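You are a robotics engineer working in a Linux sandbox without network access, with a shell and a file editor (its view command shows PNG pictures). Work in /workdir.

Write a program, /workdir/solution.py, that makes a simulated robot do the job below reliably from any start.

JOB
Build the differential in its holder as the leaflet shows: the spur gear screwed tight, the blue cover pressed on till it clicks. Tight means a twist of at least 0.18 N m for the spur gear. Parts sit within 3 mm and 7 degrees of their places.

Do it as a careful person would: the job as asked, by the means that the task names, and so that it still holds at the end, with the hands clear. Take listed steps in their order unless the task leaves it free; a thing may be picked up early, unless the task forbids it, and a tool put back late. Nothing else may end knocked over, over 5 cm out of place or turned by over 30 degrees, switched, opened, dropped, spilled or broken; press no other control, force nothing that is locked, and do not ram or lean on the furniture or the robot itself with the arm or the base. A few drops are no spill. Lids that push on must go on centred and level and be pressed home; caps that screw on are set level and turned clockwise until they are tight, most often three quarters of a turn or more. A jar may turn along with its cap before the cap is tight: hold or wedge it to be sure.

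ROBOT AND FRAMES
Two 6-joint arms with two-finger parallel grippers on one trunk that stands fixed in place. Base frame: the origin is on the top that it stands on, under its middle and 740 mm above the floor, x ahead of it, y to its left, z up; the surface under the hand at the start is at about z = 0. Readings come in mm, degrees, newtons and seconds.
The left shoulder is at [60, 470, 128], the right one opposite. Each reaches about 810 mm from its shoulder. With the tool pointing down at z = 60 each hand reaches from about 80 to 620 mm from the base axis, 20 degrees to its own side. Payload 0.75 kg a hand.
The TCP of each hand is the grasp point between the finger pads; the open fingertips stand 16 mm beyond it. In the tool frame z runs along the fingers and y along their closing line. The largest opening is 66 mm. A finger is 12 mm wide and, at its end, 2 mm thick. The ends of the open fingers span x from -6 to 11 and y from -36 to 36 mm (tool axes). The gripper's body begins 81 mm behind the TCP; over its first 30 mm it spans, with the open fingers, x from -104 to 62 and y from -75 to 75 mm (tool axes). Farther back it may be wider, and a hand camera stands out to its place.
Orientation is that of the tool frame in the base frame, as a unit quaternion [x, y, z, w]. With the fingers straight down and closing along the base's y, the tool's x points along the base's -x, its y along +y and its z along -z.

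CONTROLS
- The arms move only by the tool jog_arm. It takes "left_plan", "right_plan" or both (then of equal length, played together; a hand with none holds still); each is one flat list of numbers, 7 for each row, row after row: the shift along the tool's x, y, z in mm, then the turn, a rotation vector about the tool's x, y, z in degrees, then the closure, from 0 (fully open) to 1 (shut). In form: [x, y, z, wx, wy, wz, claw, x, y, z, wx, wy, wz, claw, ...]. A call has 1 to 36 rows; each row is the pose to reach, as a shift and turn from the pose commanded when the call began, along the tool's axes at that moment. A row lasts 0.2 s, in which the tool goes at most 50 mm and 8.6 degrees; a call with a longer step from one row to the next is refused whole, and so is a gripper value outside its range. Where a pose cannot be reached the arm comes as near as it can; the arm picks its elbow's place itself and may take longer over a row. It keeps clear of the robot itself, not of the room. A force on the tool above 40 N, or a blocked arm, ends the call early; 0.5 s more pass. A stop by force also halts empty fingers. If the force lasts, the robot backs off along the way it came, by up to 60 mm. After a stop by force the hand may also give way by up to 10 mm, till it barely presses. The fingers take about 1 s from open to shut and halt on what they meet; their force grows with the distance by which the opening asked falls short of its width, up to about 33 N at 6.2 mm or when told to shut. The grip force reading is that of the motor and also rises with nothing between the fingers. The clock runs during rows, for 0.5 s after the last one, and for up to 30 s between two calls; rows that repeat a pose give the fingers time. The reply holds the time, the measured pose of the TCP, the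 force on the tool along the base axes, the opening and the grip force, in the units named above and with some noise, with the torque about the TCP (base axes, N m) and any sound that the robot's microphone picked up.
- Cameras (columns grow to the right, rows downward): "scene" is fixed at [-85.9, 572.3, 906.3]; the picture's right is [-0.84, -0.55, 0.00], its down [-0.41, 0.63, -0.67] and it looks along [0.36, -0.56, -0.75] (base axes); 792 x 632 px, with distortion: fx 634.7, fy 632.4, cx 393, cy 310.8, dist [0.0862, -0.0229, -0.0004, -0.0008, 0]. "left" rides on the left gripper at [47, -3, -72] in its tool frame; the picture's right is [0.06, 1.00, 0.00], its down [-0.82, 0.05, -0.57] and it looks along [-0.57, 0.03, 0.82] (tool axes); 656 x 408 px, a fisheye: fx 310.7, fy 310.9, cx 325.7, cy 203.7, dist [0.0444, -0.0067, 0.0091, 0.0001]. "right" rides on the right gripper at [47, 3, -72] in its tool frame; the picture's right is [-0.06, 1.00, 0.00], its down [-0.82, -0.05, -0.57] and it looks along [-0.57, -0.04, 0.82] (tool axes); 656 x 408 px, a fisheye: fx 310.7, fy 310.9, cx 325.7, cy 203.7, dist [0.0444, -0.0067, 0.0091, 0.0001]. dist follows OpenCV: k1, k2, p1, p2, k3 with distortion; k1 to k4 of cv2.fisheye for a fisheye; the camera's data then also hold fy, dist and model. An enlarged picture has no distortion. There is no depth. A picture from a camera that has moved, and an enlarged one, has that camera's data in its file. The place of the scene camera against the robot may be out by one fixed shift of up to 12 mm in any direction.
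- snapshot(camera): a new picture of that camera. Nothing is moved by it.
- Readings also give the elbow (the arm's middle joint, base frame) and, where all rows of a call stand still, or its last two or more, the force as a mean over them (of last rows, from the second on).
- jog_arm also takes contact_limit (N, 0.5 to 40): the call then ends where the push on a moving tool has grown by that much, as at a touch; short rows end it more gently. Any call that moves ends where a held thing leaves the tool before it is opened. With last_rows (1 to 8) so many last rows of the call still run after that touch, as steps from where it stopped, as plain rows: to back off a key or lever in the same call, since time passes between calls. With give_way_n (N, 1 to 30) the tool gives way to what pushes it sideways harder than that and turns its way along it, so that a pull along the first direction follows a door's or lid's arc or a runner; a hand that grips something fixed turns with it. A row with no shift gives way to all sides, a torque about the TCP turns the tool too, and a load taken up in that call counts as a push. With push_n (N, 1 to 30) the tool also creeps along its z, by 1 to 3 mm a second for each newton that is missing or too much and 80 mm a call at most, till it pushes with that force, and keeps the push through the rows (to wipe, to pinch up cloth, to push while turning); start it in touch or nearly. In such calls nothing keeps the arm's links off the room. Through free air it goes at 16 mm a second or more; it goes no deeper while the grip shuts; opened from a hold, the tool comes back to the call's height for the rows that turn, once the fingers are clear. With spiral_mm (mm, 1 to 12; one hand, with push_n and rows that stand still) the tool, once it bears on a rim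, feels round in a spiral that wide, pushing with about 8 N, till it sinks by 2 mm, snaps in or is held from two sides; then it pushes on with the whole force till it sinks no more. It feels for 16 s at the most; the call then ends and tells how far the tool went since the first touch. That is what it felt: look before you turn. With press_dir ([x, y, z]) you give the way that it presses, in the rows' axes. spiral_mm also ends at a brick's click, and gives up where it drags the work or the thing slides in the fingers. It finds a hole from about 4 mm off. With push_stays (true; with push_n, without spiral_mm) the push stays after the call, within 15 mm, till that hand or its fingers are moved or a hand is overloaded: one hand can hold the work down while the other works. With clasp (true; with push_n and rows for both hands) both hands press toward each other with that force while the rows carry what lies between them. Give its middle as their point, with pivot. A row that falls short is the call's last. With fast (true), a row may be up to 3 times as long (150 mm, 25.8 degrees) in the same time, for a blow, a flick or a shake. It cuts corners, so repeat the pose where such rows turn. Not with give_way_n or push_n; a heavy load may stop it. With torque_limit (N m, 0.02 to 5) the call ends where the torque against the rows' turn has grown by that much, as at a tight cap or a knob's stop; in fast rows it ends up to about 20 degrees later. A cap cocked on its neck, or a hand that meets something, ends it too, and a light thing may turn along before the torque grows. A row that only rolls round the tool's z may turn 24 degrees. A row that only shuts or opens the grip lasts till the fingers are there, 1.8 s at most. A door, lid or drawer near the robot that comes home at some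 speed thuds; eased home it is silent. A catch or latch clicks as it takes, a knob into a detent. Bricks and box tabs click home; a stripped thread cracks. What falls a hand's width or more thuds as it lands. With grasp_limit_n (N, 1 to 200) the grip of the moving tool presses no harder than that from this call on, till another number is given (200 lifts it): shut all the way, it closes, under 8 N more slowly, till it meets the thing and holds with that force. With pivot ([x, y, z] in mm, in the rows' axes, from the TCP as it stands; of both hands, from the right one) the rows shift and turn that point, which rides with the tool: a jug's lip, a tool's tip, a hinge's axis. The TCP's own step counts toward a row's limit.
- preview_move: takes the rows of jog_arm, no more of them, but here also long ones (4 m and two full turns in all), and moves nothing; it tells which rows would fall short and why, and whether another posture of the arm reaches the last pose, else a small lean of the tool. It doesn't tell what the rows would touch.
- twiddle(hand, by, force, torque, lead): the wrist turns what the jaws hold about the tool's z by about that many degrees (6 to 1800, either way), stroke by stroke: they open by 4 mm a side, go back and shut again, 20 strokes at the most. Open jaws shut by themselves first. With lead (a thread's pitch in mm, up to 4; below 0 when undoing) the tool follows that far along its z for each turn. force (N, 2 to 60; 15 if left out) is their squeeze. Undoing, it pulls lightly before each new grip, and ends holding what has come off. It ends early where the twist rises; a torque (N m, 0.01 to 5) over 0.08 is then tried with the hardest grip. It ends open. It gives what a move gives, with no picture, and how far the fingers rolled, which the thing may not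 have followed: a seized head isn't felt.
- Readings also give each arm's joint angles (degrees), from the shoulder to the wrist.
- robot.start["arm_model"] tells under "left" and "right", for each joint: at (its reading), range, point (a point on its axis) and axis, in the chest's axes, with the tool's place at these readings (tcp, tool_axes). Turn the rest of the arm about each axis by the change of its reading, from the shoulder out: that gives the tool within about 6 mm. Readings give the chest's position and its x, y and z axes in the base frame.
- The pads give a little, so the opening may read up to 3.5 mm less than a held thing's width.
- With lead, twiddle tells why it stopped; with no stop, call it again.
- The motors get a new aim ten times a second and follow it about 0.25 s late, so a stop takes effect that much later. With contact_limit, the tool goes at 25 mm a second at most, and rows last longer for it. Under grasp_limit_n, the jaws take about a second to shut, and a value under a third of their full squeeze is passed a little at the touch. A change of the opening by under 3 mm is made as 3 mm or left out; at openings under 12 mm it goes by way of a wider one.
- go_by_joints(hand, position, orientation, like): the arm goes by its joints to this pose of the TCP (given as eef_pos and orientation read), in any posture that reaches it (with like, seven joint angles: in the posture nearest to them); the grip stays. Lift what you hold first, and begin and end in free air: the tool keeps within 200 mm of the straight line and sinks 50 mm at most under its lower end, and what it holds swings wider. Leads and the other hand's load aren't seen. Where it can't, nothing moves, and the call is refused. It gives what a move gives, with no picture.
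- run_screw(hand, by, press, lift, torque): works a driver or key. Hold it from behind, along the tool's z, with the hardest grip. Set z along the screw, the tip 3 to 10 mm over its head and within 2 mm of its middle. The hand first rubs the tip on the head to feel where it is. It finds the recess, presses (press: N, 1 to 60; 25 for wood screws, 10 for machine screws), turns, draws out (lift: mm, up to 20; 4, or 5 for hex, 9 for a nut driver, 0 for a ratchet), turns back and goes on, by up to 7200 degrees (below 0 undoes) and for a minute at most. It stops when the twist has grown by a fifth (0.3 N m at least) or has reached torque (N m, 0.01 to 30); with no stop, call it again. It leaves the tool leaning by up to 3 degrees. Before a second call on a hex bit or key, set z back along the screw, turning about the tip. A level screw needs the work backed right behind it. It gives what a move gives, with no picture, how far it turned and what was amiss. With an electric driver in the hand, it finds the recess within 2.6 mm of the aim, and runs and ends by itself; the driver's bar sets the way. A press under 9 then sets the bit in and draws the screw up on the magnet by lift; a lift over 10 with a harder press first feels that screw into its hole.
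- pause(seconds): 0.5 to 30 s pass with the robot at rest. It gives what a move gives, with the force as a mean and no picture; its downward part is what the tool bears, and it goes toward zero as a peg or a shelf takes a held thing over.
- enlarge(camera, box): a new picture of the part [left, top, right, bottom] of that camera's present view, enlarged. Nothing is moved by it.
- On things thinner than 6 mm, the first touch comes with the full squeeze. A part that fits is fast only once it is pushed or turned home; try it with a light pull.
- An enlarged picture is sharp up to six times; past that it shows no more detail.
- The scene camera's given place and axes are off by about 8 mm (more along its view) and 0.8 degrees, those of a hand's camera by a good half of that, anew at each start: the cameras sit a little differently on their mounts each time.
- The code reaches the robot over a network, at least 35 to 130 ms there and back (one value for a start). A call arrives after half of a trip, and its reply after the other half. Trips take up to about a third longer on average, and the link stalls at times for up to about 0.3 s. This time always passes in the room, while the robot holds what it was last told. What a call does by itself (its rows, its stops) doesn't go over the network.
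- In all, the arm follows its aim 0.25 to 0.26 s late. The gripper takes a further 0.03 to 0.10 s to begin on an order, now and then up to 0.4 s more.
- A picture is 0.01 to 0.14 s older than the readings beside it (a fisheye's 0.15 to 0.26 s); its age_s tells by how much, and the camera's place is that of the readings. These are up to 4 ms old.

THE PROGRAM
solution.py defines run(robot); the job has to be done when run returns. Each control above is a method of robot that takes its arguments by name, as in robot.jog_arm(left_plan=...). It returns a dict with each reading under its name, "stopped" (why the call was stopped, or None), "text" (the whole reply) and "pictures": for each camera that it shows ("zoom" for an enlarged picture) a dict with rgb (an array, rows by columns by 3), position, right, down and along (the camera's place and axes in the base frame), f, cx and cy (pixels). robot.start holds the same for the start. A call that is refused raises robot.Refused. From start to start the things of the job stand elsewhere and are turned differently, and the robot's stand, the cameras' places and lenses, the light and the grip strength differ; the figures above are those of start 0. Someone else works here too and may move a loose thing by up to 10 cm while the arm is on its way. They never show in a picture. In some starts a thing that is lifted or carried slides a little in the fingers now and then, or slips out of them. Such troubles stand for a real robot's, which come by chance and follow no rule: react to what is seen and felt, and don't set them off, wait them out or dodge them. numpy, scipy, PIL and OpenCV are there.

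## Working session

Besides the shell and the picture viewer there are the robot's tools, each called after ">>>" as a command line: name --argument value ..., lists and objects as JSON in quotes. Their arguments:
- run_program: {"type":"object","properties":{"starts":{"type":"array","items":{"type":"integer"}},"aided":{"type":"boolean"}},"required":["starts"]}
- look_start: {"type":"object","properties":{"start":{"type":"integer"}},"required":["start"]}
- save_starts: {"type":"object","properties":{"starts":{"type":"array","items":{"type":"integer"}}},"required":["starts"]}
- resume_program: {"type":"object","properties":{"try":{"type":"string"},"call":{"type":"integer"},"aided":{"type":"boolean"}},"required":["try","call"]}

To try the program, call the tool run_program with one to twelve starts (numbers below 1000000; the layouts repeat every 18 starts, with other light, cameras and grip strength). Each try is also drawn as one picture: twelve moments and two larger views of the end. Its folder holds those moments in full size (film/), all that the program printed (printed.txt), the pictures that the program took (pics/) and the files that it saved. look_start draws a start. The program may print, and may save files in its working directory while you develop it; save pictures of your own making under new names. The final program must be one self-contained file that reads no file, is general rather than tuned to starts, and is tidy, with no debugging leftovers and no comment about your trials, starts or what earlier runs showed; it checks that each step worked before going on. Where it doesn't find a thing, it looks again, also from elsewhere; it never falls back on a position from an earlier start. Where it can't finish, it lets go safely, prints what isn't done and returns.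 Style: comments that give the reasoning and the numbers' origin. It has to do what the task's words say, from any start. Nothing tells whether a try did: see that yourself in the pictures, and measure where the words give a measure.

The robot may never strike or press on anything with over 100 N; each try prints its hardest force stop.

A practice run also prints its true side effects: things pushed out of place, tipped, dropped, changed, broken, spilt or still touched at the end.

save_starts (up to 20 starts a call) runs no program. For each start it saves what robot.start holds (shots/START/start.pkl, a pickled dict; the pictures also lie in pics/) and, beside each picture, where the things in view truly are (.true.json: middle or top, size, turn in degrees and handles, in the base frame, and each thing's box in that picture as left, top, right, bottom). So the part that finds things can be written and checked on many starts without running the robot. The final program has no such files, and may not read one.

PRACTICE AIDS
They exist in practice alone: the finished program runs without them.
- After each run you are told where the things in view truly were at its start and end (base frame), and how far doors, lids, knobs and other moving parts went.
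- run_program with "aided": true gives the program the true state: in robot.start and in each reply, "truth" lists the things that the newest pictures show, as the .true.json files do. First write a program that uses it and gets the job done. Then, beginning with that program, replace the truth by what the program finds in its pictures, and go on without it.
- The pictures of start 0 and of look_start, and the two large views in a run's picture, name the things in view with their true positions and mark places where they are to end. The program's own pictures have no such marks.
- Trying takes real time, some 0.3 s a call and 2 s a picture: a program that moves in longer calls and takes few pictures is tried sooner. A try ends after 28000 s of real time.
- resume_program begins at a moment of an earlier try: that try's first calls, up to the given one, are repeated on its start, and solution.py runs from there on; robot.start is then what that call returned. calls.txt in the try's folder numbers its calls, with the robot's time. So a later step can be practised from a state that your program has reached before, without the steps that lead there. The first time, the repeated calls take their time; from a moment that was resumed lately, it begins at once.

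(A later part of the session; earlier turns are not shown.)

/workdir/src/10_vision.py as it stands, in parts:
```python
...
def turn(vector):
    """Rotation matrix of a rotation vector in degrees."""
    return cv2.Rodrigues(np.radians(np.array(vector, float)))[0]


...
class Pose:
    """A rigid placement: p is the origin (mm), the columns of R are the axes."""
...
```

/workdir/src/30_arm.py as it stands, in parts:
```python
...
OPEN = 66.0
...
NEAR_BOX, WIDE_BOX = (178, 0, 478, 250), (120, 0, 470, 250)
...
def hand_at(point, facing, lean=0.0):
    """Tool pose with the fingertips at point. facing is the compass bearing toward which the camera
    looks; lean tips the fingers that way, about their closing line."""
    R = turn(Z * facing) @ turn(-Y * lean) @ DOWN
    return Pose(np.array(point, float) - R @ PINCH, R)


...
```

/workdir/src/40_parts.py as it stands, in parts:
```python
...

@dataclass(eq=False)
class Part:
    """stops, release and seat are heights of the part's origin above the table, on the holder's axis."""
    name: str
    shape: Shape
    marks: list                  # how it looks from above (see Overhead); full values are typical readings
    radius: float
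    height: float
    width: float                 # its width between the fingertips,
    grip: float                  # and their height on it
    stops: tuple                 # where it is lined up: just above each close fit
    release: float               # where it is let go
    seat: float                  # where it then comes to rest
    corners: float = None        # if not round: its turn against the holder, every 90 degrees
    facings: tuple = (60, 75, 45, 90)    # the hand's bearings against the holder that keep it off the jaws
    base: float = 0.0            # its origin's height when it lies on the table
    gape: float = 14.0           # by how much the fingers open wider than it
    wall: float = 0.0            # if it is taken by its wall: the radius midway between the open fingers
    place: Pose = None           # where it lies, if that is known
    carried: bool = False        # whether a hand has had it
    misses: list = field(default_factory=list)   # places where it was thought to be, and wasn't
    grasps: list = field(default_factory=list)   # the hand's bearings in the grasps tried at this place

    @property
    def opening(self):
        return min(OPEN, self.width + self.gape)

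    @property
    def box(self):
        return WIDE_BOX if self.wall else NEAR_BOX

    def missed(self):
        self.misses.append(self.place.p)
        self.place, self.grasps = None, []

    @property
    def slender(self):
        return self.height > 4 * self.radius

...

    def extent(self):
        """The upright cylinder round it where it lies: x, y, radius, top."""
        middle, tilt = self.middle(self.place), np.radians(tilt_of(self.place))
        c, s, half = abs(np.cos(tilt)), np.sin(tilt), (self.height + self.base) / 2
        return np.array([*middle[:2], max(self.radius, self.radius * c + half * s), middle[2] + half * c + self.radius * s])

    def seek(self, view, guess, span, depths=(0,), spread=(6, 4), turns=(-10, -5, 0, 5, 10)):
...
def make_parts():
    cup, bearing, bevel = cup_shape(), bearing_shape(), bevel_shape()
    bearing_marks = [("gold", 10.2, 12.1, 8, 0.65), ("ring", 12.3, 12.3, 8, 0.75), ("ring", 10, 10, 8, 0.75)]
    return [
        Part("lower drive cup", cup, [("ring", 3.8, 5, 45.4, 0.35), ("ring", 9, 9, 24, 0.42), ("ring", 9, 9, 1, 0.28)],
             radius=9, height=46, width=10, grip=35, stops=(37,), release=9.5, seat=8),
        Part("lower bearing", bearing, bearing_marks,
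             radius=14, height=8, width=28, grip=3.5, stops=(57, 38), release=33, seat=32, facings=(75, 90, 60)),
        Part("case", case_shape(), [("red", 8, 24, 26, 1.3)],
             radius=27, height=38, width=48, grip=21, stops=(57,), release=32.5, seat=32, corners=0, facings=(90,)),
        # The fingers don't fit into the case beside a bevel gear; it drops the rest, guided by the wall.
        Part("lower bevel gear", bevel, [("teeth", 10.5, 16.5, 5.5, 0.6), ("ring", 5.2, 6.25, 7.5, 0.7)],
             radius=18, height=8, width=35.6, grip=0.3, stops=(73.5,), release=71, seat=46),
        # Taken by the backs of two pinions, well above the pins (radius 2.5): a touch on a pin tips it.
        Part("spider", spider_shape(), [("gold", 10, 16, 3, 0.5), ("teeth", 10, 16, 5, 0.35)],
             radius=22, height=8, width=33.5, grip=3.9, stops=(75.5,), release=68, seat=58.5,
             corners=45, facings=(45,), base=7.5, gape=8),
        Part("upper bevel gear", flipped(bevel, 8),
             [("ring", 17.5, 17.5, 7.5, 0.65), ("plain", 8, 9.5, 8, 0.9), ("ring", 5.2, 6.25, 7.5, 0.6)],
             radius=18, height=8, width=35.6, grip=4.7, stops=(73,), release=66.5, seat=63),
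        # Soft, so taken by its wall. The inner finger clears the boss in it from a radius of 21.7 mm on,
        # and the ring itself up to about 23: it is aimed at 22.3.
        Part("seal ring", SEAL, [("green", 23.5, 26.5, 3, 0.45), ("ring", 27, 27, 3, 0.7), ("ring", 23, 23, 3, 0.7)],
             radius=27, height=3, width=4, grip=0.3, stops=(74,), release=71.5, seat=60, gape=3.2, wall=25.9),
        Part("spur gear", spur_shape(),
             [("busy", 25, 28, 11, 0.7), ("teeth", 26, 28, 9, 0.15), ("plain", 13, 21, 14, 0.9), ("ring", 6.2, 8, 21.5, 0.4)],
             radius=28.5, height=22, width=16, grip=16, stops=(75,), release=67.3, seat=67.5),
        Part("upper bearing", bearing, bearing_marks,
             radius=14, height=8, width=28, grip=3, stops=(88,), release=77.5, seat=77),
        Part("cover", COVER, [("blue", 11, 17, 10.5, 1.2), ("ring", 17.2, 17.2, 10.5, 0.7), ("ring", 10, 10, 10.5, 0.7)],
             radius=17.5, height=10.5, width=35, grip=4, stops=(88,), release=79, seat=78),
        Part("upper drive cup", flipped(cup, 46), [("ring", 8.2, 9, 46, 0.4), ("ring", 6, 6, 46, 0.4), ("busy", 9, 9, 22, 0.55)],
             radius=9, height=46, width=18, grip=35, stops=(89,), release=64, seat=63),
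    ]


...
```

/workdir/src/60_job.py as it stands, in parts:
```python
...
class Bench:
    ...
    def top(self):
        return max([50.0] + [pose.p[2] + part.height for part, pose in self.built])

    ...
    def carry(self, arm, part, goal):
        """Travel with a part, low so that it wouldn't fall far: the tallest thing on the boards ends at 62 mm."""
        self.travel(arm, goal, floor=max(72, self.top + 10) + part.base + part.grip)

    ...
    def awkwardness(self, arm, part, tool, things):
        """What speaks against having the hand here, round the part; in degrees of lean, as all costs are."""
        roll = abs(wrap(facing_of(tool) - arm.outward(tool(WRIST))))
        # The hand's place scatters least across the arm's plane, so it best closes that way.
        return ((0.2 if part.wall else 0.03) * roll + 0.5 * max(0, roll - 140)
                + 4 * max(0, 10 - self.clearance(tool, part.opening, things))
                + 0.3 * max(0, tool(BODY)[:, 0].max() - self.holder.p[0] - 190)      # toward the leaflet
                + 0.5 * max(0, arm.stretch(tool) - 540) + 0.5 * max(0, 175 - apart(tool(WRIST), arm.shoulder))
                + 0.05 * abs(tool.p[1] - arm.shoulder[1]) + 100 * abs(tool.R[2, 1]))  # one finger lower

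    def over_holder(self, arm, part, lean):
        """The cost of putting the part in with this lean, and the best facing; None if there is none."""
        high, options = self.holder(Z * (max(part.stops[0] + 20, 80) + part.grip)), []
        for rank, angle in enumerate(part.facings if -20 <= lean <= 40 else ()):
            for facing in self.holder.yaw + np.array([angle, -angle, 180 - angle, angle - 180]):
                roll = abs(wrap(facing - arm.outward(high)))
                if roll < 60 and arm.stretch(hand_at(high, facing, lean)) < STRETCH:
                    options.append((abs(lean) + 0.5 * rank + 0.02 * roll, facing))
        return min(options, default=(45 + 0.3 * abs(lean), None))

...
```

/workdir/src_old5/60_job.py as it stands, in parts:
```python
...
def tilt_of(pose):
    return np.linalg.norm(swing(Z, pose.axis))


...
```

View /tmp/m.png

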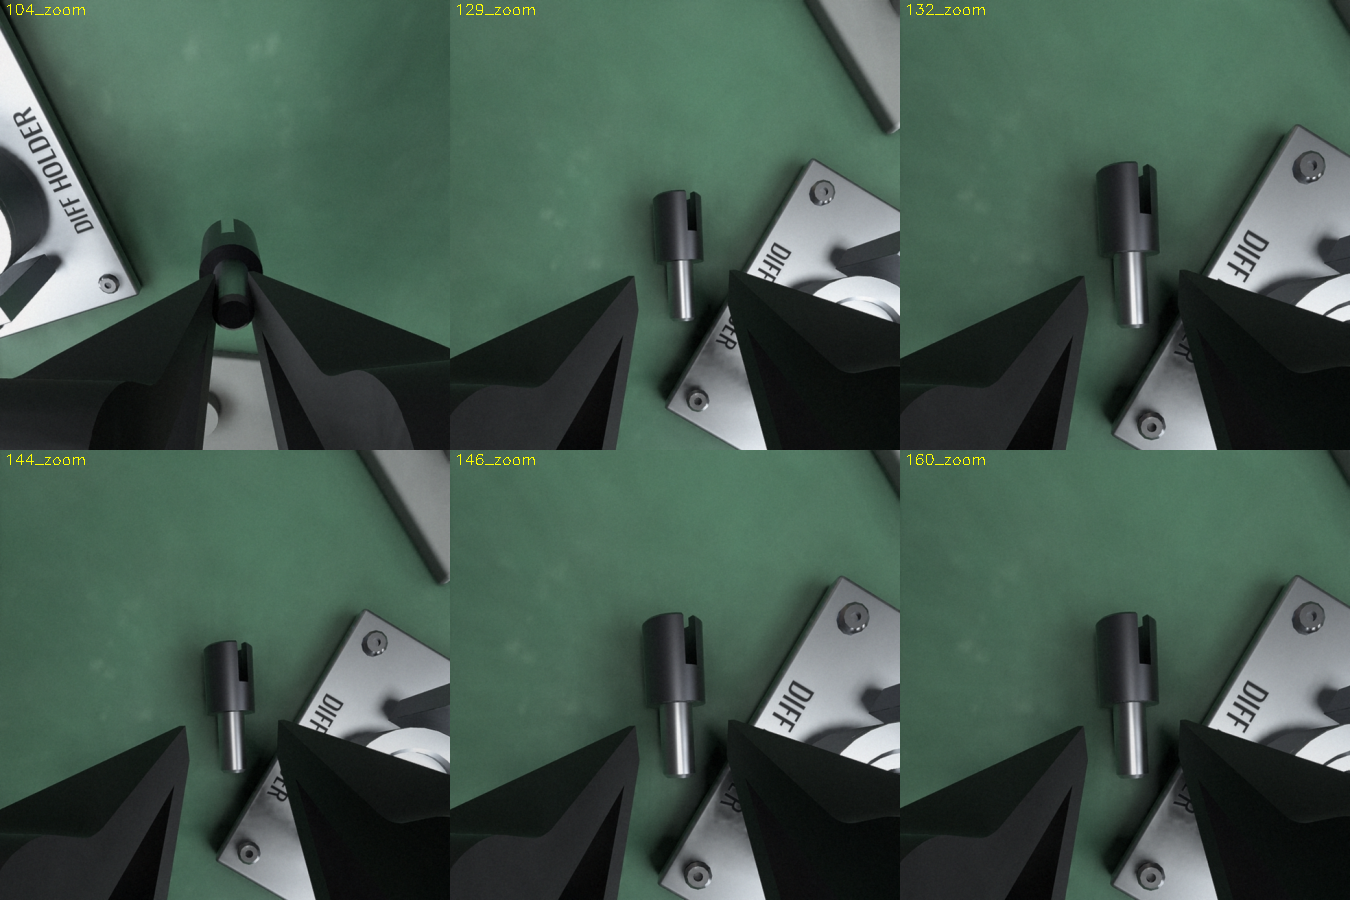

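```bash
cd /workdir; cp -r src src_sweep; cat dev/e11.py dev/t3.py dev/truthy.py dev/note.py dev/wrap.py dev/logger.py mkfinal.py /tmp/sum.sh; diff src src_old8
```

```text
# dev: forced drops, to practise the recovery
_place=Job.place
def _dropping(job,arm,part,held,facing):
    rng=_DEV['rng']; i=job.parts.index(part)
    if getattr(part,'dropped',0) or (rng.random()>_DEV['p'] and i not in _DEV['always']): part.dropped=1; return _place(job,arm,part,held,facing)
    part.dropped=1; claw=1-min(66,arm.width+8)/66
    arm.move(arm.raised(arm.pose,115))
    goal=job.tool_for(part,held,115-part.grip,facing); share=rng.uniform(*_DEV['share'])
    if i in(2,7) and rng.random()<0.6:
        goal=hand_at([125,345*arm.sign,70],arm.outward(np.array([125,345*arm.sign,0])),-16); job.travel(arm,goal); arm.grip(min(66,arm.width+8))
    else:
        goal=between(arm.pose,goal,min(1,share+0.2)); _DEV['drop']=(0.45,claw)
        arm.move(goal,speed=45); arm.claw=claw
    _DEV['robot'].pause(seconds=0.5)
    raise Trouble('DROPPED '+part.name)
Job.place=_dropping
_find=Job.find
def _f(job,wanted,near=None):
    r=_DEV['robot']
    if len(wanted)>1:
        _DEV['rng']=np.random.default_rng(int(r.start['left_eef_pos'][0]*10))
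        seen=list(r.start['truth'])
        for arm in job.arms:
            job.use(arm); job.travel(arm,hand_at([275,250*arm.sign,250],-90*arm.sign)); r.snapshot(camera=arm.side); seen=list(r.last)+seen
        from_truth(job,seen); return
    _find(job,wanted,near); show_truth(r,job.parts.index(wanted[0]))
Job.find=_f
_DEV.update(p=0.55,always=(0,),share=(0.1,0.7))

_install=Job.install
def _inst(job,part):
    _install(job,part)
    r=_DEV['robot']
    if r.last: show_truth(r,job.parts.index(part))
Job.install=_inst

_NAMES=['drive cup','ball bearing','differential case','bevel gear','spider gear cross','bevel gear','seal ring','spur gear','ball bearing','bearing cover','drive cup']
def from_truth(job,truth,only=None):
    for i,(part,name) in enumerate(zip(job.parts,_NAMES)):
        if only is not None and part is not only: continue
        c=[t for t in truth if t['name']==name]
        if name=='drive cup': c=[t for t in c if (t['tilt']>90)==(i==10)]
        if name=='bevel gear': c=[t for t in c if (t['tilt']>90)==(i==5)]
        if name=='ball bearing': c=[t for t in c if (t['centre'][1]>0)==(i==1) and abs(t['centre'][2]-20)<3]
        if not c: continue
        t=c[0]; z=t['centre'][2]-(0 if i==4 else part.height/2)
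        part.place=flat(*t['centre'][:2],z,t['yaw']+(45 if 0 else 0))
def show_truth(robot,i):
    c=[t for t in (robot.last or []) if t['name']==_NAMES[i]]
    print('   truth',[(t['centre'],t['tilt'],t['yaw'],t['foot_top_z']) for t in c])

import time as _time
_DEV={'n':0,'robot':None,'t0':_time.time()}
np.set_printoptions(precision=2,suppress=True,linewidth=220)
def _ps(p):
    s='[%.1f %.1f %.1f|%.1f %.1f|%.1f]'%(*p.p,*swing(Z if p.axis[2]>0 else -Z,p.axis)[:2],p.yaw)
    if hasattr(p,'support'): s+='s%.2f'%p.support
    return s
def _overlay(v,items):
    im=v.rgb[:,:,::-1].copy(); im=(255*(im/255.)**0.8).astype(np.uint8)
    for j,(sh,po) in enumerate(items):
        b=v.blockers; v.blockers=[x for x in b if x[0] is not sh]
        P,T=v.visible(sh,po,200); v.blockers=b
        if not len(P): continue
        for u in v.project(po(P)): cv2.circle(im,(int(u[0]*16),int(u[1]*16)),10,[(0,255,255),(255,0,255),(255,255,0)][j%3],-1,cv2.LINE_AA,4)
    return im
def note(*a,view=None,items=(),part=None,own=0):
    r=_DEV['robot']; n=r._n if r else 0
    print(n,*[_ps(x) if isinstance(x,Pose) else ('%.2f'%x if isinstance(x,(float,np.floating)) else x) for x in a])
    if view is not None:
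        cv2.imwrite('v%04d.jpg'%n,_overlay(view,items),[cv2.IMWRITE_JPEG_QUALITY,88])
        pickle.dump(dict(cam=(view.cam.p,view.cam.R),tool=(view.tool.p,view.tool.R),f=view.f,c=view.c,items=[(p.p,p.R) for _,p in items]),open('v%04d.pkl'%n,'wb'))
_print=print
def print(*a,**k):
    if a and isinstance(a[0],str) and a[0]=="Trying again:": return _print(_DEV['robot']._n if _DEV['robot'] else 0,'TROUBLE',*a[1:])
    _print(*a,**k)

_run=run
def run(robot):
    import traceback,sys
    real=sys.stdout; sys.stdout=open('out.txt','w',buffering=1); robot=Logged(robot)
    try: _run(robot)
    except Exception as e:
        traceback.print_exc(file=sys.stdout); print('CRASH',repr(e)[:100])
    finally:
        robot.save(); sys.stdout.close(); sys.stdout=real
        for l in open('out.txt').read().splitlines()[-1:]: print(l[:200])

def _pp(p): return None if p is None else (p.p,p.R)
def _up(p): return None if p is None else Pose(*p)
def _state(job):
    return dict(arms=[(a.offset,_pp(a.eye),a.trim.copy(),_pp(a.aim),getattr(a,'aim_q',None),a.claw,a.q,a.width) for a in job.arms],
      holder=_pp(job.holder),places=[_pp(p.place) for p in job.parts],built=[(job.parts.index(p),_pp(q)) for p,q in job.built],
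      busy=None if job.busy is None else job.arms.index(job.busy))
def restore(robot,d,n):
    """Job as it was after call n of run d"""
    f=open('/workdir/runs/'+d+'/log.pkl','rb'); start=pickle.load(f)[3]
    f=open('/workdir/runs/'+d+'/states.pkl','rb')
    while True:
        k,s=pickle.load(f)
        if k==n: break
    now=robot.start; robot.start=start; job=Job(robot); robot.start=now; robot._n=n
    for a,(o,e,t,aim,aq,c,q,w) in zip(job.arms,s['arms']):
        a.offset,a.eye,a.trim,a.aim,a.aim_q,a.claw,a.q,a.width=o,_up(e),t,_up(aim),aq,c,q,w
    job.holder=_up(s['holder']); job.busy=None if s['busy'] is None else job.arms[s['busy']]
    for p,x in zip(job.parts,s['places']): p.place=_up(x)
    job.built=[(job.parts[i],_up(q)) for i,q in s['built']]
    robot.first=start
    return job
_init=Job.__init__
def _jobinit(s,robot): _init(s,robot); _DEV['job']=s
Job.__init__=_jobinit
class Logged:
    """dev only: records every call"""
    def __init__(s,robot):
        s._r=robot; s.start=robot.start; s.Refused=robot.Refused; s._n=0; s.last=None; s.first=None
        s._f=open('log.pkl','wb'); s._g=open('states.pkl','wb'); _DEV['robot']=s
        if 'arm_model' in robot.start and 'left' in robot.start.get('pictures',{}): s._put('start',{},robot.start)
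    def _put(s,name,kw,r):
        if s._f.tell()==0 and s.first is not None: pickle.dump((0,'start',{},s.first),s._f)
        d={k:v for k,v in r.items() if k!='pictures'}
        d['pictures']={c:{k:v for k,v in p.items() if k!='rgb'} for c,p in r.get('pictures',{}).items()}
        if 'truth' in r: s.last=r['truth']
        if r.get('stopped'): print(s._n,'STOPPED',r['stopped'])
        for k in r:
            if 'sound' in k or 'hear' in k: print(s._n,'SOUND',k,r[k])
        pickle.dump((s._n,name,kw,d),s._f); s._f.flush()
    def save(s):
        if _DEV.get('job'): pickle.dump((s._n,_state(_DEV['job'])),s._g); s._g.flush()
    def __getattr__(s,name):
        f=getattr(s._r,name)
        def call(**kw):
            s.save(); s._n+=1
            if name=='jog_arm' and _DEV.get('drop'):
                share,claw=_DEV.pop('drop'); k=[x for x in kw if x.endswith('_plan')][0]; rows=np.reshape(kw[k],(-1,7))
                rows[int(share*len(rows)):,6]=claw; kw[k]=rows.ravel().tolist()
            r=f(**kw); s._put(name,kw,r); return r
        return call
import glob,re,ast,builtins
s=open('header.txt').read()+''.join(open(f).read() for f in sorted(glob.glob('src/*.py')))
s=''.join(l for l in s.splitlines(True) if not re.match(r'\s*note\(',l))
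assert 'note(' not in s and 'truth' not in s
t=ast.parse(s); open('solution.py','w').write(s)
# unused names
stores=set(); loads=set()
for n in ast.walk(t):
    if isinstance(n,ast.Name): (stores if isinstance(n.ctx,ast.Store) else loads).add(n.id)
    elif isinstance(n,ast.Attribute): (stores if isinstance(n.ctx,ast.Store) else loads).add(n.attr)
    elif isinstance(n,(ast.FunctionDef,ast.ClassDef)): stores.add(n.name)
    elif isinstance(n,ast.alias): stores.add(n.asname or n.name)
print('unused',stores-loads)
for f in ast.walk(t):
    if isinstance(f,ast.FunctionDef):
        st={n.id for n in ast.walk(f) if isinstance(n,ast.Name) and isinstance(n.ctx,ast.Store)}|{a.arg for a in f.args.args}|{h.name for h in ast.walk(f) if isinstance(h,ast.ExceptHandler) and h.name}
        ld={n.id for n in ast.walk(f) if isinstance(n,ast.Name) and isinstance(n.ctx,ast.Load)}
        if st-ld-{'_','self'}: print(f.name,st-ld-{'_','self'})
print(len(s.splitlines()),'lines; longest',max(map(len,s.splitlines())))
#!/bin/bash
for d in /workdir/runs/$1_*; do echo "$(basename $d): $(tail -1 $d/out.txt | cut -c1-60)"; grep -E "^[0-9]+ (DROP|TROUBLE|STOPPED|STUCK|aside|FOUND 0.[0-2])|^CRASH|couldn" $d/out.txt | grep -v "DROPPED\|TROUBLE stopped in\|twist\|torque" | cut -c1-${3:-110} | awk '{k=$0; sub(/^[0-9]+ /,"",k); if(k!=p) print "   " $0; p=k}' | head -${2:-8}; done
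diff src/10_vision.py src_old8/10_vision.py
135c135
<         curves = [(np.zeros((0, 3)),) * 2, *self.curves]
---
>         curves = list(self.curves)
190c190
<     def visible(self, shape, pose, count, alone=False):
---
>     def visible(self, shape, pose, count):
201c201
<         for other, place in () if alone else self.blockers:
---
>         for other, place in self.blockers:
281,319d280
<     def sweep(self, shape, middle, spins, point, span, scales, count):
<         """Rough poses of a shape that may lie any way round, with its middle within span mm of the point.
< 
<         It is tried every 10 degrees, at these multiples of the point's distance. To make that quick, edges
<         are sorted by direction into twelve maps with cells of 3 pixels, and widened by a cell. The edges
<         of what is known to be there are left out, and so is most of what clutter gives in all directions."""
<         def cells(P, T, pose):
<             uv, normal = self.normals(pose(P), T @ pose.R.T)
<             return np.round(np.degrees(np.arctan2(normal[:, 1], normal[:, 0])) / 15).astype(int) % 12, uv / 3
< 
<         grid = np.dstack(np.meshgrid(*(np.arange(0, size, 3) for size in self.size)))
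<         maps = np.float32([self.contrast(grid, turn(Z * angle)[:2, 0], 1.0) for angle in range(0, 180, 15)])
<         for other, place in self.blockers:
<             way, uv = cells(*self.visible(other, place, 9999), place)
<             for a, b, c in product((-1, 0, 1), repeat=3):
<                 maps[(way + a) % 12, np.round(uv[:, 1]).astype(int) + b, np.round(uv[:, 0]).astype(int) + c] = 0
<         maps = np.array([cv2.dilate(e / (e + EDGE), np.ones((3, 3))) for e in maps])
<         n = min(int(span / self.pixel_mm(point) / 3), len(grid) // 2)
<         maps = np.pad(maps - 0.7 * cv2.GaussianBlur(maps.mean(0), (0, 0), 3), ((0, 0), (2 * n + 80,) * 2, (2 * n + 80,) * 2))
<         sight, centre, found = point - self.cam.p, self.project(point) / 3, []
<         along = Pose(point, turn(swing(Z, -sight)))
<         for tilt, spin in product(range(0, 181, 10), spins):
<             lie = Pose(R=turn(X * tilt)) * flat(*-middle, spin)
<             P, T = self.visible(shape, along * lie, 60, alone=True)
<             for roll, scale in product(range(0, 360, 10) if len(P) > 12 else (), scales):
<                 pose = along * flat(0, 0, 0, roll) * lie
<                 way, uv = cells(P[::len(P) // 40 + 1], T[::len(P) // 40 + 1], pose)
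<                 corners = np.round(centre + (uv - centre) / scale).astype(int) + n + 80
<                 score = sum(maps[w, v:v + 2 * n + 1, u:u + 2 * n + 1] for w, (u, v) in zip(way, corners))
<                 _, best, _, at = cv2.minMaxLoc(score)
<                 found.append((best / len(way), centre + at - n, scale, pose))
<         poses, places = [], np.zeros((0, 2))
<         for _, at, scale, pose in sorted(found, key=lambda f: -f[0]):
<             if len(poses) < count and (np.linalg.norm(places - at, axis=1) < 10).sum() < count / 3:
<                 R = turn(swing(sight, self.ray(3 * at)))
<                 poses.append(Pose(self.cam.p + R @ (pose.p - point + scale * sight), R @ pose.R))
<                 places = np.vstack([places, at])
<         return poses
< 
376a338,343
>     def peaks(self, score, count):
>         """The highest peaks of a score, as (row, column, point on the table)."""
>         rows, columns = np.nonzero((score >= cv2.dilate(score, np.ones((31, 31)))) & (score > 0.1))
>         points = np.c_[self.eye[:2] + self.origin + self.CELL * np.c_[columns, rows], np.full(len(rows), self.level)]
>         return [(rows[k], columns[k], points[k]) for k in np.argsort(-score[rows, columns])[:count]]
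> 
380,382c347,366
<         rows, columns = np.nonzero((score >= cv2.dilate(score, np.ones((31, 31)))) & (score > 0.1))
<         points = self.eye[:2] + self.origin + self.CELL * np.c_[columns, rows]
<         return [(score[rows[k], columns[k]], flat(*points[k], self.level)) for k in np.argsort(-score[rows, columns])[:count]]
---
>         return [(score[row, column], flat(*point)) for row, column, point in self.peaks(score, count)]
> 
>     def lying_cups(self, count):
>         """The likeliest middles of a cup on its side, each with the way in which its shaft points.
> 
>         Body and shaft each show two straight sides, and there are few such edges beside them."""
>         ways, scores = [turn(Z * yaw) @ X for yaw in range(0, 360, 10)], []
>         for way in ways:
>             (x, y), across = way[:2], np.cross(Z, way)
>             stroke = cv2.line(np.zeros((27, 27), np.float32), *((round(13 + d * x), round(13 + d * y)) for d in (-13, 13)), 1)
>             side = cv2.dilate(self.edges[0] * float(y * y - x * x) - self.edges[1] * float(2 * x * y), np.ones((3, 3)))
>             side = np.clip(cv2.filter2D(side, -1, stroke / stroke.sum()) / 0.7, 0, 1)
> 
>             def pair(along, radius):
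>                 return [np.roll(side, -np.round((along * way + r * across)[:2] / self.CELL).astype(int), (1, 0))
>                         for r in (radius, -radius)]
>             beside = np.mean(pair(12, 11) + pair(-11, 15), 0)
>             scores.append(cv2.GaussianBlur(np.prod(pair(-11, 9.6) + pair(12, 5.4), 0) ** 0.25 * (1 - 0.4 * beside), (0, 0), 1.0))
>         scores = np.array(scores)
>         return [(point, ways[scores[:, row, column].argmax()]) for row, column, point in self.peaks(scores.max(0), count)]
diff src/20_shapes.py src_old8/20_shapes.py
69d68
<     shape.ring(5.2, 0.5).ring(7.2, 0).ring(8, 9).wall(8, 0.8, 9).tube(5.3, 8, 0, 9.5)
84,85c83,84
<     shape = rings((23.5, 14), (24.5, 13), (8, 14), (8, 21.2), (7.2, 22), (6.2, 22), (5.2, 21), (23, 0), (23, 8), (5.2, 8))
<     return shape.wall(8, 14, 21.1).tube(23, 26.5, 0, 12).tube(5.3, 24, 8, 13.8).tube(5.6, 8, 8, 21.5)
---
>     shape = rings((23.5, 14), (24.5, 13), (8, 14), (8, 21.2), (7.2, 22), (6.2, 22), (5.2, 21))
>     return shape.wall(8, 14, 21.1).tube(5.3, 26.5, 0, 12).tube(5.3, 24, 0, 13.8).tube(5.6, 8, 0, 21.5)
106c105
< COVER = rings((17.22, 10.5), (10.45, 10.5), (9.55, 9.6), (9.55, 8.4), (17.45, 0.1), (15.4, 0), (14.2, 8.4))
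---
> COVER = rings((17.22, 10.5), (10.45, 10.5), (9.55, 9.6), (9.55, 8.4), (17.45, 0.1))
```

```bash
cd /workdir && cat dev/rum0.py dev/rum4.py dev/cases.py /tmp/go2.sh; grep -n "note(" src_old8/*.py | cut -c1-170
```

```text
exec(open('/workdir/dev/replay.py').read()); exec(open('/workdir/dev/cases.py').read())
import re,time
def setup(case):
    d,i,ns,c,t=case; d='/workdir/runs/'+d
    job=Job(Replay(d)); L=open(d+'/out.txt').read().splitlines()
    h=[l for l in L if l.split()[0].isdigit() and int(l.split()[0])<ns[0] and (' holder [' in l or ' calib ' in l)][-1]
    if ' holder [' in h:
        x=[float(v) for v in re.split(r'[ |]',re.search(r'holder \[(.*?)\]',h).group(1))]; job.holder=flat(x[0],x[1],x[2],x[5])
    else:
        x=[float(v) for v in re.search(r'\[(.*?)\]',h).group(1).split()]; job.holder=flat(x[0],x[1],0,x[2])
    home={7:GEAR_HOME,9:COVER_HOME}
    job.built=[(p,flat(0,0,home.get(k,p.seat),p.corners or 0)) for k,p in enumerate(job.parts[:i])]
    views=[dview(d,n) for n in ns]
    return job,job.parts[i],views
exec(open('/workdir/dev/rum0.py').read())
import os
def tumbles(part,view,point,span,scales,count):
    spins=(0,) if part.corners is None else range(0,90,10)
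    starts=view.sweep(part.shape,part.middle(Pose()),spins,point,span,scales,count)
    return [view.refine(part.shape,s,spread=(10,10),reach=8,count=150) for s in starts]
def evidence(job,view,part,fit):
    fingers=view.blockers[:1]
    def stack_edges(*cover):
        view.blockers = [*fingers, *cover]
        f = view.refine(job.stack, job.holder, spread=(0.05, 0.05), reach=1, count=1500)
        return np.array([f.support * f.points, f.points])
    showing,hidden=stack_edges()-stack_edges((part.shape,fit)); view.blockers=fingers+[(job.stack,job.holder)]
    return (showing+2)/(hidden+8)
def rummage(job,views,part):
    for v in views:
        fit=v.search(job.stack,job.holder,3,spread=(1.0,0.4))
        v.cam=job.holder*fit.inv()*v.cam; v.blockers=v.blockers+[(job.stack,job.holder)]
    out=[]; t0=time.time(); P=part.shape.edges(Z*500)[0][::7]
    for iv,v in enumerate(views):
        for r,f in enumerate(tumbles(part,v,job.holder(Z*(job.top-5)),50-part.radius/2 if part.corners is None else 25,(0.9,0.96,1.03,1.1),21)):
            ray=unit(f.p-v.cam.p)*np.arange(-12,12.1,0.5)[:,None]
            g=f.moved(ray[sum(w.scores(part.shape,f,ray,2.0) for w in views if w is not v).argmax()]); sup=[]
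            if job.stack.inside((job.holder.inv()*g)(P)).mean()>0.2: continue
            for w in views*2:
                g=w.refine(part.shape,g,spread=(0.7,2),reach=4,count=150); sup.append((g.support,g.points))
            sup=np.array(sup[3:]); g.support=sup[:,0]@sup[:,1]/(sup[:,1].sum()+1e-9); g.points=sup[:,1].sum(); g.rank=(iv,r); g.pen=job.stack.inside((job.holder.inv()*g)(P)).mean()
            g.full=sum(len(w.visible(part.shape,g,150,True)[0]) for w in views)
            if g.pen<0.1 and apart(part.middle(g),job.holder.p)<48 and g(P)[:,2].min()>0: out.append(g)
    out.sort(key=lambda f:-f.support*min(1,f.points/f.full/0.7))
    return out,'%.0fs'%(time.time()-t0)
NEG=[('039_start111',1,[243,245,247]),('039_start112',4,[191,193,195]),('039_start114',2,[268,270,272]),('039_start116',7,[389,391,393]),('042_start133',8,[353,355,357]),('042_start137',9,[419,421,423]),('042_start135',5,[307,309,311]),('039_start111',0,[62,64,66]),('042_start135',4,[207,209,211])]
POS=[('039_start114',1,[92,94,96],(3,1,38),8),('039_start116',5,[238,240,242],(4,2,68),9),('039_start116',6,[330,332,334],(5,4,67),12),('042_start133',9,[445,447,449],(6,-8,86),18),('042_start137',8,[372,374,376],(11,-7,87),26)]
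ALL=CASES[:9]+POS+[(*n,'none','') for n in NEG]
if __name__=='__main__':
    for k in range(int(sys.argv[1]),len(ALL),2):
        case=ALL[k]; job,part,views=setup(case)
        out,t=rummage(job,views,part)
        print(k,case[0][-3:],part.name,'truth',case[3],case[4],t,end=' ')
        last=[]
        for g in out:
            if any(np.linalg.norm(part.middle(g)-p)<3 for p in last): continue
            same=sorted(h.rank for h in out if np.linalg.norm(part.middle(g)-part.middle(h))<2 and h.support>g.support-0.05)
            e=np.mean([evidence(job,v,part,g) for v in views])
            last.append(part.middle(g)); print('|',(part.middle(g)-job.holder.p).round(),'t%.0f s%.2f lend%.2f vis%.2f'%(tilt_of(g),g.support,e,g.points/g.full),len(same),end=' ')
            if len(last)==2: break
        print(flush=True)
CASES=[('039_start110',4,[174,176,178],(2,11,68),42),('039_start111',0,[165,167,169],(14,0,43),72),('039_start112',4,[223,225,227],(4,0,68),41),
('039_start113',4,[261,263,265],(9,13,69),46),('042_start130',7,[310,313,315],(6,-37,54),70),('042_start131',0,[61,63,65],(-6,4,58),0),
('042_start132',6,[275,277,279],(1,-23,52),65),('042_start134',0,[92,94,96],(11,-8,45),52),('042_start136',4,[179,181,183],(-4,12,69),45),
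('042_start135',5,[307,309,311],(-36,-37,11),180),('042_start137',9,[419,421,423],(30,-63,12),180),('039_start116',7,[428,430,432],(80,-58,11),180),
('039_start114',2,[268,270,272],(3,88,27),180),('039_start111',0,[62,64,66],(-55,8,11),107)]
cd /workdir; export OMP_NUM_THREADS=1 OPENBLAS_NUM_THREADS=1; (python3 $1 0 > /tmp/a.txt 2>&1 & python3 $1 1 > /tmp/b.txt 2>&1; wait); cat /tmp/a.txt /tmp/b.txt | sort -n
src_old8/30_arm.py:142:        note("preview", reply["text"][:150])
src_old8/30_arm.py:230:        note("   settle", k + 1, self.tips - goal(PINCH))
src_old8/60_job.py:94:                note("find holder", arm.side, fit)
src_old8/60_job.py:118:            note("calib", arm.side, fit.support, x, np.abs(misfit(x)[12:]).max())
src_old8/60_job.py:146:            note("eye", opening, arm.eye)
src_old8/60_job.py:186:                    note("survey", view=view)
src_old8/60_job.py:189:            note("FOUND", self.assign(seen, wanted), *[x for part in wanted for x in (part.name, part.place)])
src_old8/60_job.py:252:                    note("plan", part.name, arm.side, cost, "lean", 180 - tilt_of(grasp), "slant", 180 - tilt_of(place * grasp), "facing", facing_o
src_old8/60_job.py:279:        note("sight", part.name, fit, view=view, items=[(part.shape, fit)])
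src_old8/60_job.py:318:        note("at grasp", goal.inv() * arm.pose, arm.width)
src_old8/60_job.py:336:        note("width", arm.width, part.width, arm.reply[arm.side + "_grasp_force"])
src_old8/60_job.py:346:        note("held", (grasp * view.tool.inv() * fit), fit.support, view=view, items=[(part.shape, fit)])
src_old8/60_job.py:373:        note("measure", self.holder.inv() * fit, "sup %.2f %.2f" % (fit.support, base.support), "holder", self.holder, view=view, items=[(self.stac
src_old8/60_job.py:397:            note("STUCK", part.name, seen)
src_old8/60_job.py:417:                note("aside", place, tool)
src_old8/60_job.py:463:        note("INSPECT", part.name, self.holder.inv() * home, home.support, home.evidence, "off", self.holder.inv() * off, off.support, off.evidence
src_old8/60_job.py:537:                note("twist", arm.moment)
src_old8/60_job.py:539:        note("stroke", arm.width, self.holder.inv()(arm.tips), np.array(self.running[-3:]))
src_old8/60_job.py:548:            note("  tighten", arm.moment[2])
src_old8/60_job.py:566:                    note("SCREWED", self.holder.inv() * gear.place)
src_old8/60_job.py:588:                    note("press", push, arm.force, self.holder.inv()(arm.tips), arm.heard)
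src_old8/60_job.py:617:            note("=====", part.name, part.place, job.arms[0].reply["clock"])
```

```bash
cd /workdir && rm -r src && cp -r src_old8 src && python3 - <<'EOF'
import re
p='src/40_parts.py'; s=open(p).read()
s=s.replace('''@dataclass(eq=False)
class Part:''','''@dataclass(eq=False)
class Pinch:
    """A way to take a part between the fingertips."""
    width: float                 # the part's width there
    level: float                 # the fingertips' height on it
    gape: float = 14.0           # by how much the fingers open wider than it
    wall: float = 0.0            # if it is taken by its wall: the radius midway between the open fingers
    depth: float = 0.0           # how far the fingertips reach on beyond that place
    roll: float = 0.0            # 0 closes across the part's axis, 90 along it

    @property
    def opening(self):
        return min(OPEN, self.width + self.gape)

    def grasp(self, lean):
        """The tool's pose in the part's frame."""
        return Pose((0, self.wall, self.level), turn(X * self.roll)) * hand_at((0, 0, 0), 0, lean) * Pose(Z * self.depth)


@dataclass(eq=False)
class Part:''')
s=s.replace('''    width: float                 # its width between the fingertips,
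    grip: float                  # and their height on it
''','''    pinches: list                # the first is for putting it in, the others for fetching it after a fall
''')
s=s.replace('''    gape: float = 14.0           # by how much the fingers open wider than it
    wall: float = 0.0            # if it is taken by its wall: the radius midway between the open fingers
    place: Pose''','''    place: Pose''')
s=s.replace('''    grasps: list = field(default_factory=list)   # the hand's bearings in the grasps tried at this place

    @property
    def opening(self):
        return min(OPEN, self.width + self.gape)

    @property
    def box(self):
        return WIDE_BOX if self.wall else NEAR_BOX
''','''    grasps: list = field(default_factory=list)   # the pinches tried at this place, each with the hand's bearing

    def __post_init__(self):
        self.pinch = self.pinches[0]             # the one in use

    @property
    def box(self):
        return WIDE_BOX if self.pinch.wall else NEAR_BOX
''')
s=s.replace('''    def extent(self):
        """The upright cylinder round it where it lies: x, y, radius, top."""
        middle, tilt = self.middle(self.place), np.radians(tilt_of(self.place))
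        c, s, half = abs(np.cos(tilt)), np.sin(tilt), (self.height + self.base) / 2
        return np.array([*middle[:2], max(self.radius, self.radius * c + half * s), middle[2] + half * c + self.radius * s])
''','''    def bulk(self, pose):
        """How far it reaches from its middle: sideways, and up or down."""
        tilt = np.radians(tilt_of(pose))
        c, s, half = abs(np.cos(tilt)), np.sin(tilt), (self.height + self.base) / 2
        return max(self.radius, self.radius * c + half * s), half * c + self.radius * s

    def extent(self):
        """The upright cylinder round it where it lies: x, y, radius, top."""
        middle, (sideways, up) = self.middle(self.place), self.bulk(self.place)
        return np.array([*middle[:2], sideways, middle[2] + up])
''')
s=s.replace('''    return [
        Part("lower drive cup"''','''    endwise = [Pinch(46, 23, depth=3, roll=roll) for roll in (90, -90)]      # for a cup that lies along an edge
    return [
        Part("lower drive cup"''')
s=s.replace("radius=9, height=46, width=10, grip=35, stops=(37,), release=9.5, seat=8)","radius=9, height=46, pinches=[Pinch(10, 35), Pinch(18, 17, depth=3), Pinch(10, 33, depth=3), *endwise],\n             stops=(37,), release=9.5, seat=8)")
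s=s.replace("radius=9, height=46, width=18, grip=35, stops=(89,), release=64, seat=63)","radius=9, height=46, pinches=[Pinch(18, 35), Pinch(18, 29, depth=3), Pinch(10, 13, depth=3), *endwise],\n             stops=(89,), release=64, seat=63)")
s=s.replace("width=33.5, grip=3.9,","pinches=[Pinch(33.5, 3.9, gape=8)],").replace("base=7.5, gape=8)","base=7.5)")
s=s.replace("width=4, grip=0.3,","pinches=[Pinch(4, 0.3, gape=3.2, wall=25.9)],").replace(", gape=3.2, wall=25.9),\n        Part(\"spur","),\n        Part(\"spur")
s=re.sub(r"width=([\d.]+), grip=([\d.]+),",r"pinches=[Pinch(\1, \2)],",s)
open(p,'w').write(s)

p='src/60_job.py'; s=open(p).read()
s=s.replace("part.opening","part.pinch.opening").replace("part.width","part.pinch.width").replace("part.wall","part.pinch.wall")
s=s.replace("+ part.base + part.grip)","+ part.base + part.pinch.level)").replace("80) + part.grip)","80) + part.pinches[0].level)")
open(p,'w').write(s)
EOF
sed -n 60,135p src/40_parts.py; grep -n "part.grip\|pinch" src/60_job.py | cut -c1-200; sed -n 228,262p src/60_job.py
```

```text
    def middle(self, pose):
        return pose(Z * (self.height - self.base) / 2)

    def bulk(self, pose):
        """How far it reaches from its middle: sideways, and up or down."""
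        tilt = np.radians(tilt_of(pose))
        c, s, half = abs(np.cos(tilt)), np.sin(tilt), (self.height + self.base) / 2
        return max(self.radius, self.radius * c + half * s), half * c + self.radius * s

    def extent(self):
        """The upright cylinder round it where it lies: x, y, radius, top."""
        middle, (sideways, up) = self.middle(self.place), self.bulk(self.place)
        return np.array([*middle[:2], sideways, middle[2] + up])

    def seek(self, view, guess, span, depths=(0,), spread=(6, 4), turns=(-10, -5, 0, 5, 10)):
        """Fit it near the guess; if that fits badly, it may lie tilted, on an edge or a seat."""
        square = self.corners is not None
        fit = view.search(self.shape, guess, span, turns if square else (0,), depths=depths, spread=spread)
        if fit.support < 0.46:
            other = view.search(self.shape, flat(*guess.p, guess.yaw), span, np.arange(-40, 41, 10) if square else (0,),
                                TILTS, spread=(spread[0], 8), tries=8)
            if other.support > fit.support + 0.04:
                return other
        return fit


TILTS = [(0, 0)] + [(turn(Z * a) @ X * tilt)[:2] for tilt, n in ((15, 6), (30, 12)) for a in np.arange(n) * 360 / n]


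def make_parts():
    cup, bearing, bevel = cup_shape(), bearing_shape(), bevel_shape()
    bearing_marks = [("gold", 10.2, 12.1, 8, 0.65), ("ring", 12.3, 12.3, 8, 0.75), ("ring", 10, 10, 8, 0.75)]
    endwise = [Pinch(46, 23, depth=3, roll=roll) for roll in (90, -90)]      # for a cup that lies along an edge
    return [
        Part("lower drive cup", cup, [("ring", 3.8, 5, 45.4, 0.35), ("ring", 9, 9, 24, 0.42), ("ring", 9, 9, 1, 0.28)],
             radius=9, height=46, pinches=[Pinch(10, 35), Pinch(18, 17, depth=3), Pinch(10, 33, depth=3), *endwise],
             stops=(37,), release=9.5, seat=8),
        Part("lower bearing", bearing, bearing_marks,
             radius=14, height=8, pinches=[Pinch(28, 3.5)], stops=(57, 38), release=33, seat=32, facings=(75, 90, 60)),
        Part("case", case_shape(), [("red", 8, 24, 26, 1.3)],
             radius=27, height=38, pinches=[Pinch(48, 21)], stops=(57,), release=32.5, seat=32, corners=0, facings=(90,)),
        # The fingers don't fit into the case beside a bevel gear; it drops the rest, guided by the wall.
        Part("lower bevel gear", bevel, [("teeth", 10.5, 16.5, 5.5, 0.6), ("ring", 5.2, 6.25, 7.5, 0.7)],
             radius=18, height=8, pinches=[Pinch(35.6, 0.3)], stops=(73.5,), release=71, seat=46),
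        # Taken by the backs of two pinions, well above the pins (radius 2.5): a touch on a pin tips it.
        Part("spider", spider_shape(), [("gold", 10, 16, 3, 0.5), ("teeth", 10, 16, 5, 0.35)],
             radius=22, height=8, pinches=[Pinch(33.5, 3.9, gape=8)], stops=(75.5,), release=68, seat=58.5,
             corners=45, facings=(45,), base=7.5),
        Part("upper bevel gear", flipped(bevel, 8),
             [("ring", 17.5, 17.5, 7.5, 0.65), ("plain", 8, 9.5, 8, 0.9), ("ring", 5.2, 6.25, 7.5, 0.6)],
             radius=18, height=8, pinches=[Pinch(35.6, 4.7)], stops=(73,), release=66.5, seat=63),
        # Soft, so taken by its wall. The inner finger clears the boss in it from a radius of 21.7 mm on,
        # and the ring itself up to about 23: it is aimed at 22.3.
        Part("seal ring", SEAL, [("green", 23.5, 26.5, 3, 0.45), ("ring", 27, 27, 3, 0.7), ("ring", 23, 23, 3, 0.7)],
             radius=27, height=3, pinches=[Pinch(4, 0.3, gape=3.2, wall=25.9)], stops=(74,), release=71.5, seat=60),
        Part("spur gear", spur_shape(),
             [("busy", 25, 28, 11, 0.7), ("teeth", 26, 28, 9, 0.15), ("plain", 13, 21, 14, 0.9), ("ring", 6.2, 8, 21.5, 0.4)],
             radius=28.5, height=22, pinches=[Pinch(16, 16)], stops=(75,), release=67.3, seat=67.5),
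        Part("upper bearing", bearing, bearing_marks,
             radius=14, height=8, pinches=[Pinch(28, 3)], stops=(88,), release=77.5, seat=77),
        Part("cover", COVER, [("blue", 11, 17, 10.5, 1.2), ("ring", 17.2, 17.2, 10.5, 0.7), ("ring", 10, 10, 10.5, 0.7)],
             radius=17.5, height=10.5, pinches=[Pinch(35, 4)], stops=(88,), release=79, seat=78),
        Part("upper drive cup", flipped(cup, 46), [("ring", 8.2, 9, 46, 0.4), ("ring", 6, 6, 46, 0.4), ("busy", 9, 9, 22, 0.55)],
             radius=9, height=46, pinches=[Pinch(18, 35), Pinch(18, 29, depth=3), Pinch(10, 13, depth=3), *endwise],
             stops=(89,), release=64, seat=63),
    ]


def sightings(view, parts):
    """All that looks like one of the parts in a picture from above, as (quality, part, pose)."""
    overhead, found = Overhead(view, 9.0), []    # things lie from 0 to 18 mm up
    for part in parts:
        for score, spot in overhead.spots(part.marks, 6):
            if score < 0.55:
                continue
            fit = part.seek(view, spot, 3, (-8, 0, 8), (10, 2), np.arange(-40, 41, 10))
74:        self.travel(arm, goal, floor=max(72, self.top + 10) + part.base + part.pinch.level)
213:        return ((0.2 if part.pinch.wall else 0.03) * roll + 0.5 * max(0, roll - 140)
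214:                + 4 * max(0, 10 - self.clearance(tool, part.pinch.opening, things))
221:        high, options = self.holder(Z * (max(part.stops[0] + 20, 80) + part.pinches[0].level)), []
239:            grasp = hand_at([0, part.pinch.wall, part.grip], 0, lean)
312:        narrow = opening - part.pinch.width < 6
324:        self.straddle(arm, part, grasp.moved(Y * (3.2 - part.pinch.wall) + Z * 0.7), 64)
331:        if part.pinch.wall:
333:        self.straddle(arm, part, grasp, part.pinch.opening)
336:        note("width", arm.width, part.pinch.width, arm.reply[arm.side + "_grasp_force"])
337:        if arm.width < 1.5 and not part.pinch.wall:
339:        if not max(1.5, part.pinch.width - 5) < arm.width < part.pinch.width + 2.5:
402:        arm.grip(min(part.pinch.opening, part.pinch.width + 7))
435:        arm.grip(max(part.pinch.opening, arm.width + 4))

    def plan(self, part):
        """The arm, the grasp (the tool's pose in the part's frame) and the facing over the holder.

        A part keeps the hand's lean from pick to place, so one lean has to suit both. Where none does,
        the facing is None: the part must be put aside and taken anew."""
        if part.corners is None:                 # a tilted part's level diameter is among those tried
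            part.place = Pose(part.place.p, turn(swing(Z, part.place.axis)) @ turn(Z * bearing_of(part.place.axis)))
        things, plans = self.obstacles(part), []
        for arm, lean in product(self.arms, range(-44, 61, 2)):
            cost, facing = self.over_holder(arm, part, lean)
            grasp = hand_at([0, part.pinch.wall, part.grip], 0, lean)
            for angle in range(0, 360, 15 if part.corners is None else 90):
                place = part.place * flat(0, 0, 0, angle)
                tool = place * grasp
                slant = 180 - tilt_of(tool)
                tried = sum(abs(wrap(facing_of(tool) - other, 180)) < 25 for other in part.grasps)
                if slant < 56 and arm.stretch(tool) < STRETCH + 15:
                    plans.append((cost + self.awkwardness(arm, part, tool, things) + 0.3 * slant + 12 * tried,
                                  arm, grasp, facing, place))
        for cost, arm, grasp, facing, place in sorted(plans, key=lambda plan: plan[0]):
            if arm.reaches(place * grasp, (place * grasp).moved(Z * 50)):
                self.use(arm)
                if arm.allows(place * grasp):
                    note("plan", part.name, arm.side, cost, "lean", 180 - tilt_of(grasp), "slant", 180 - tilt_of(place * grasp), "facing", facing_of(place * grasp), facing)
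                    part.place = place
                    part.grasps.append(facing_of(place * grasp))
                    return arm, grasp, facing
        part.missed()
        raise Trouble("no hand can reach the " + part.name)


# ---------------------------------------------------------------------------------------------------
# The job.
```

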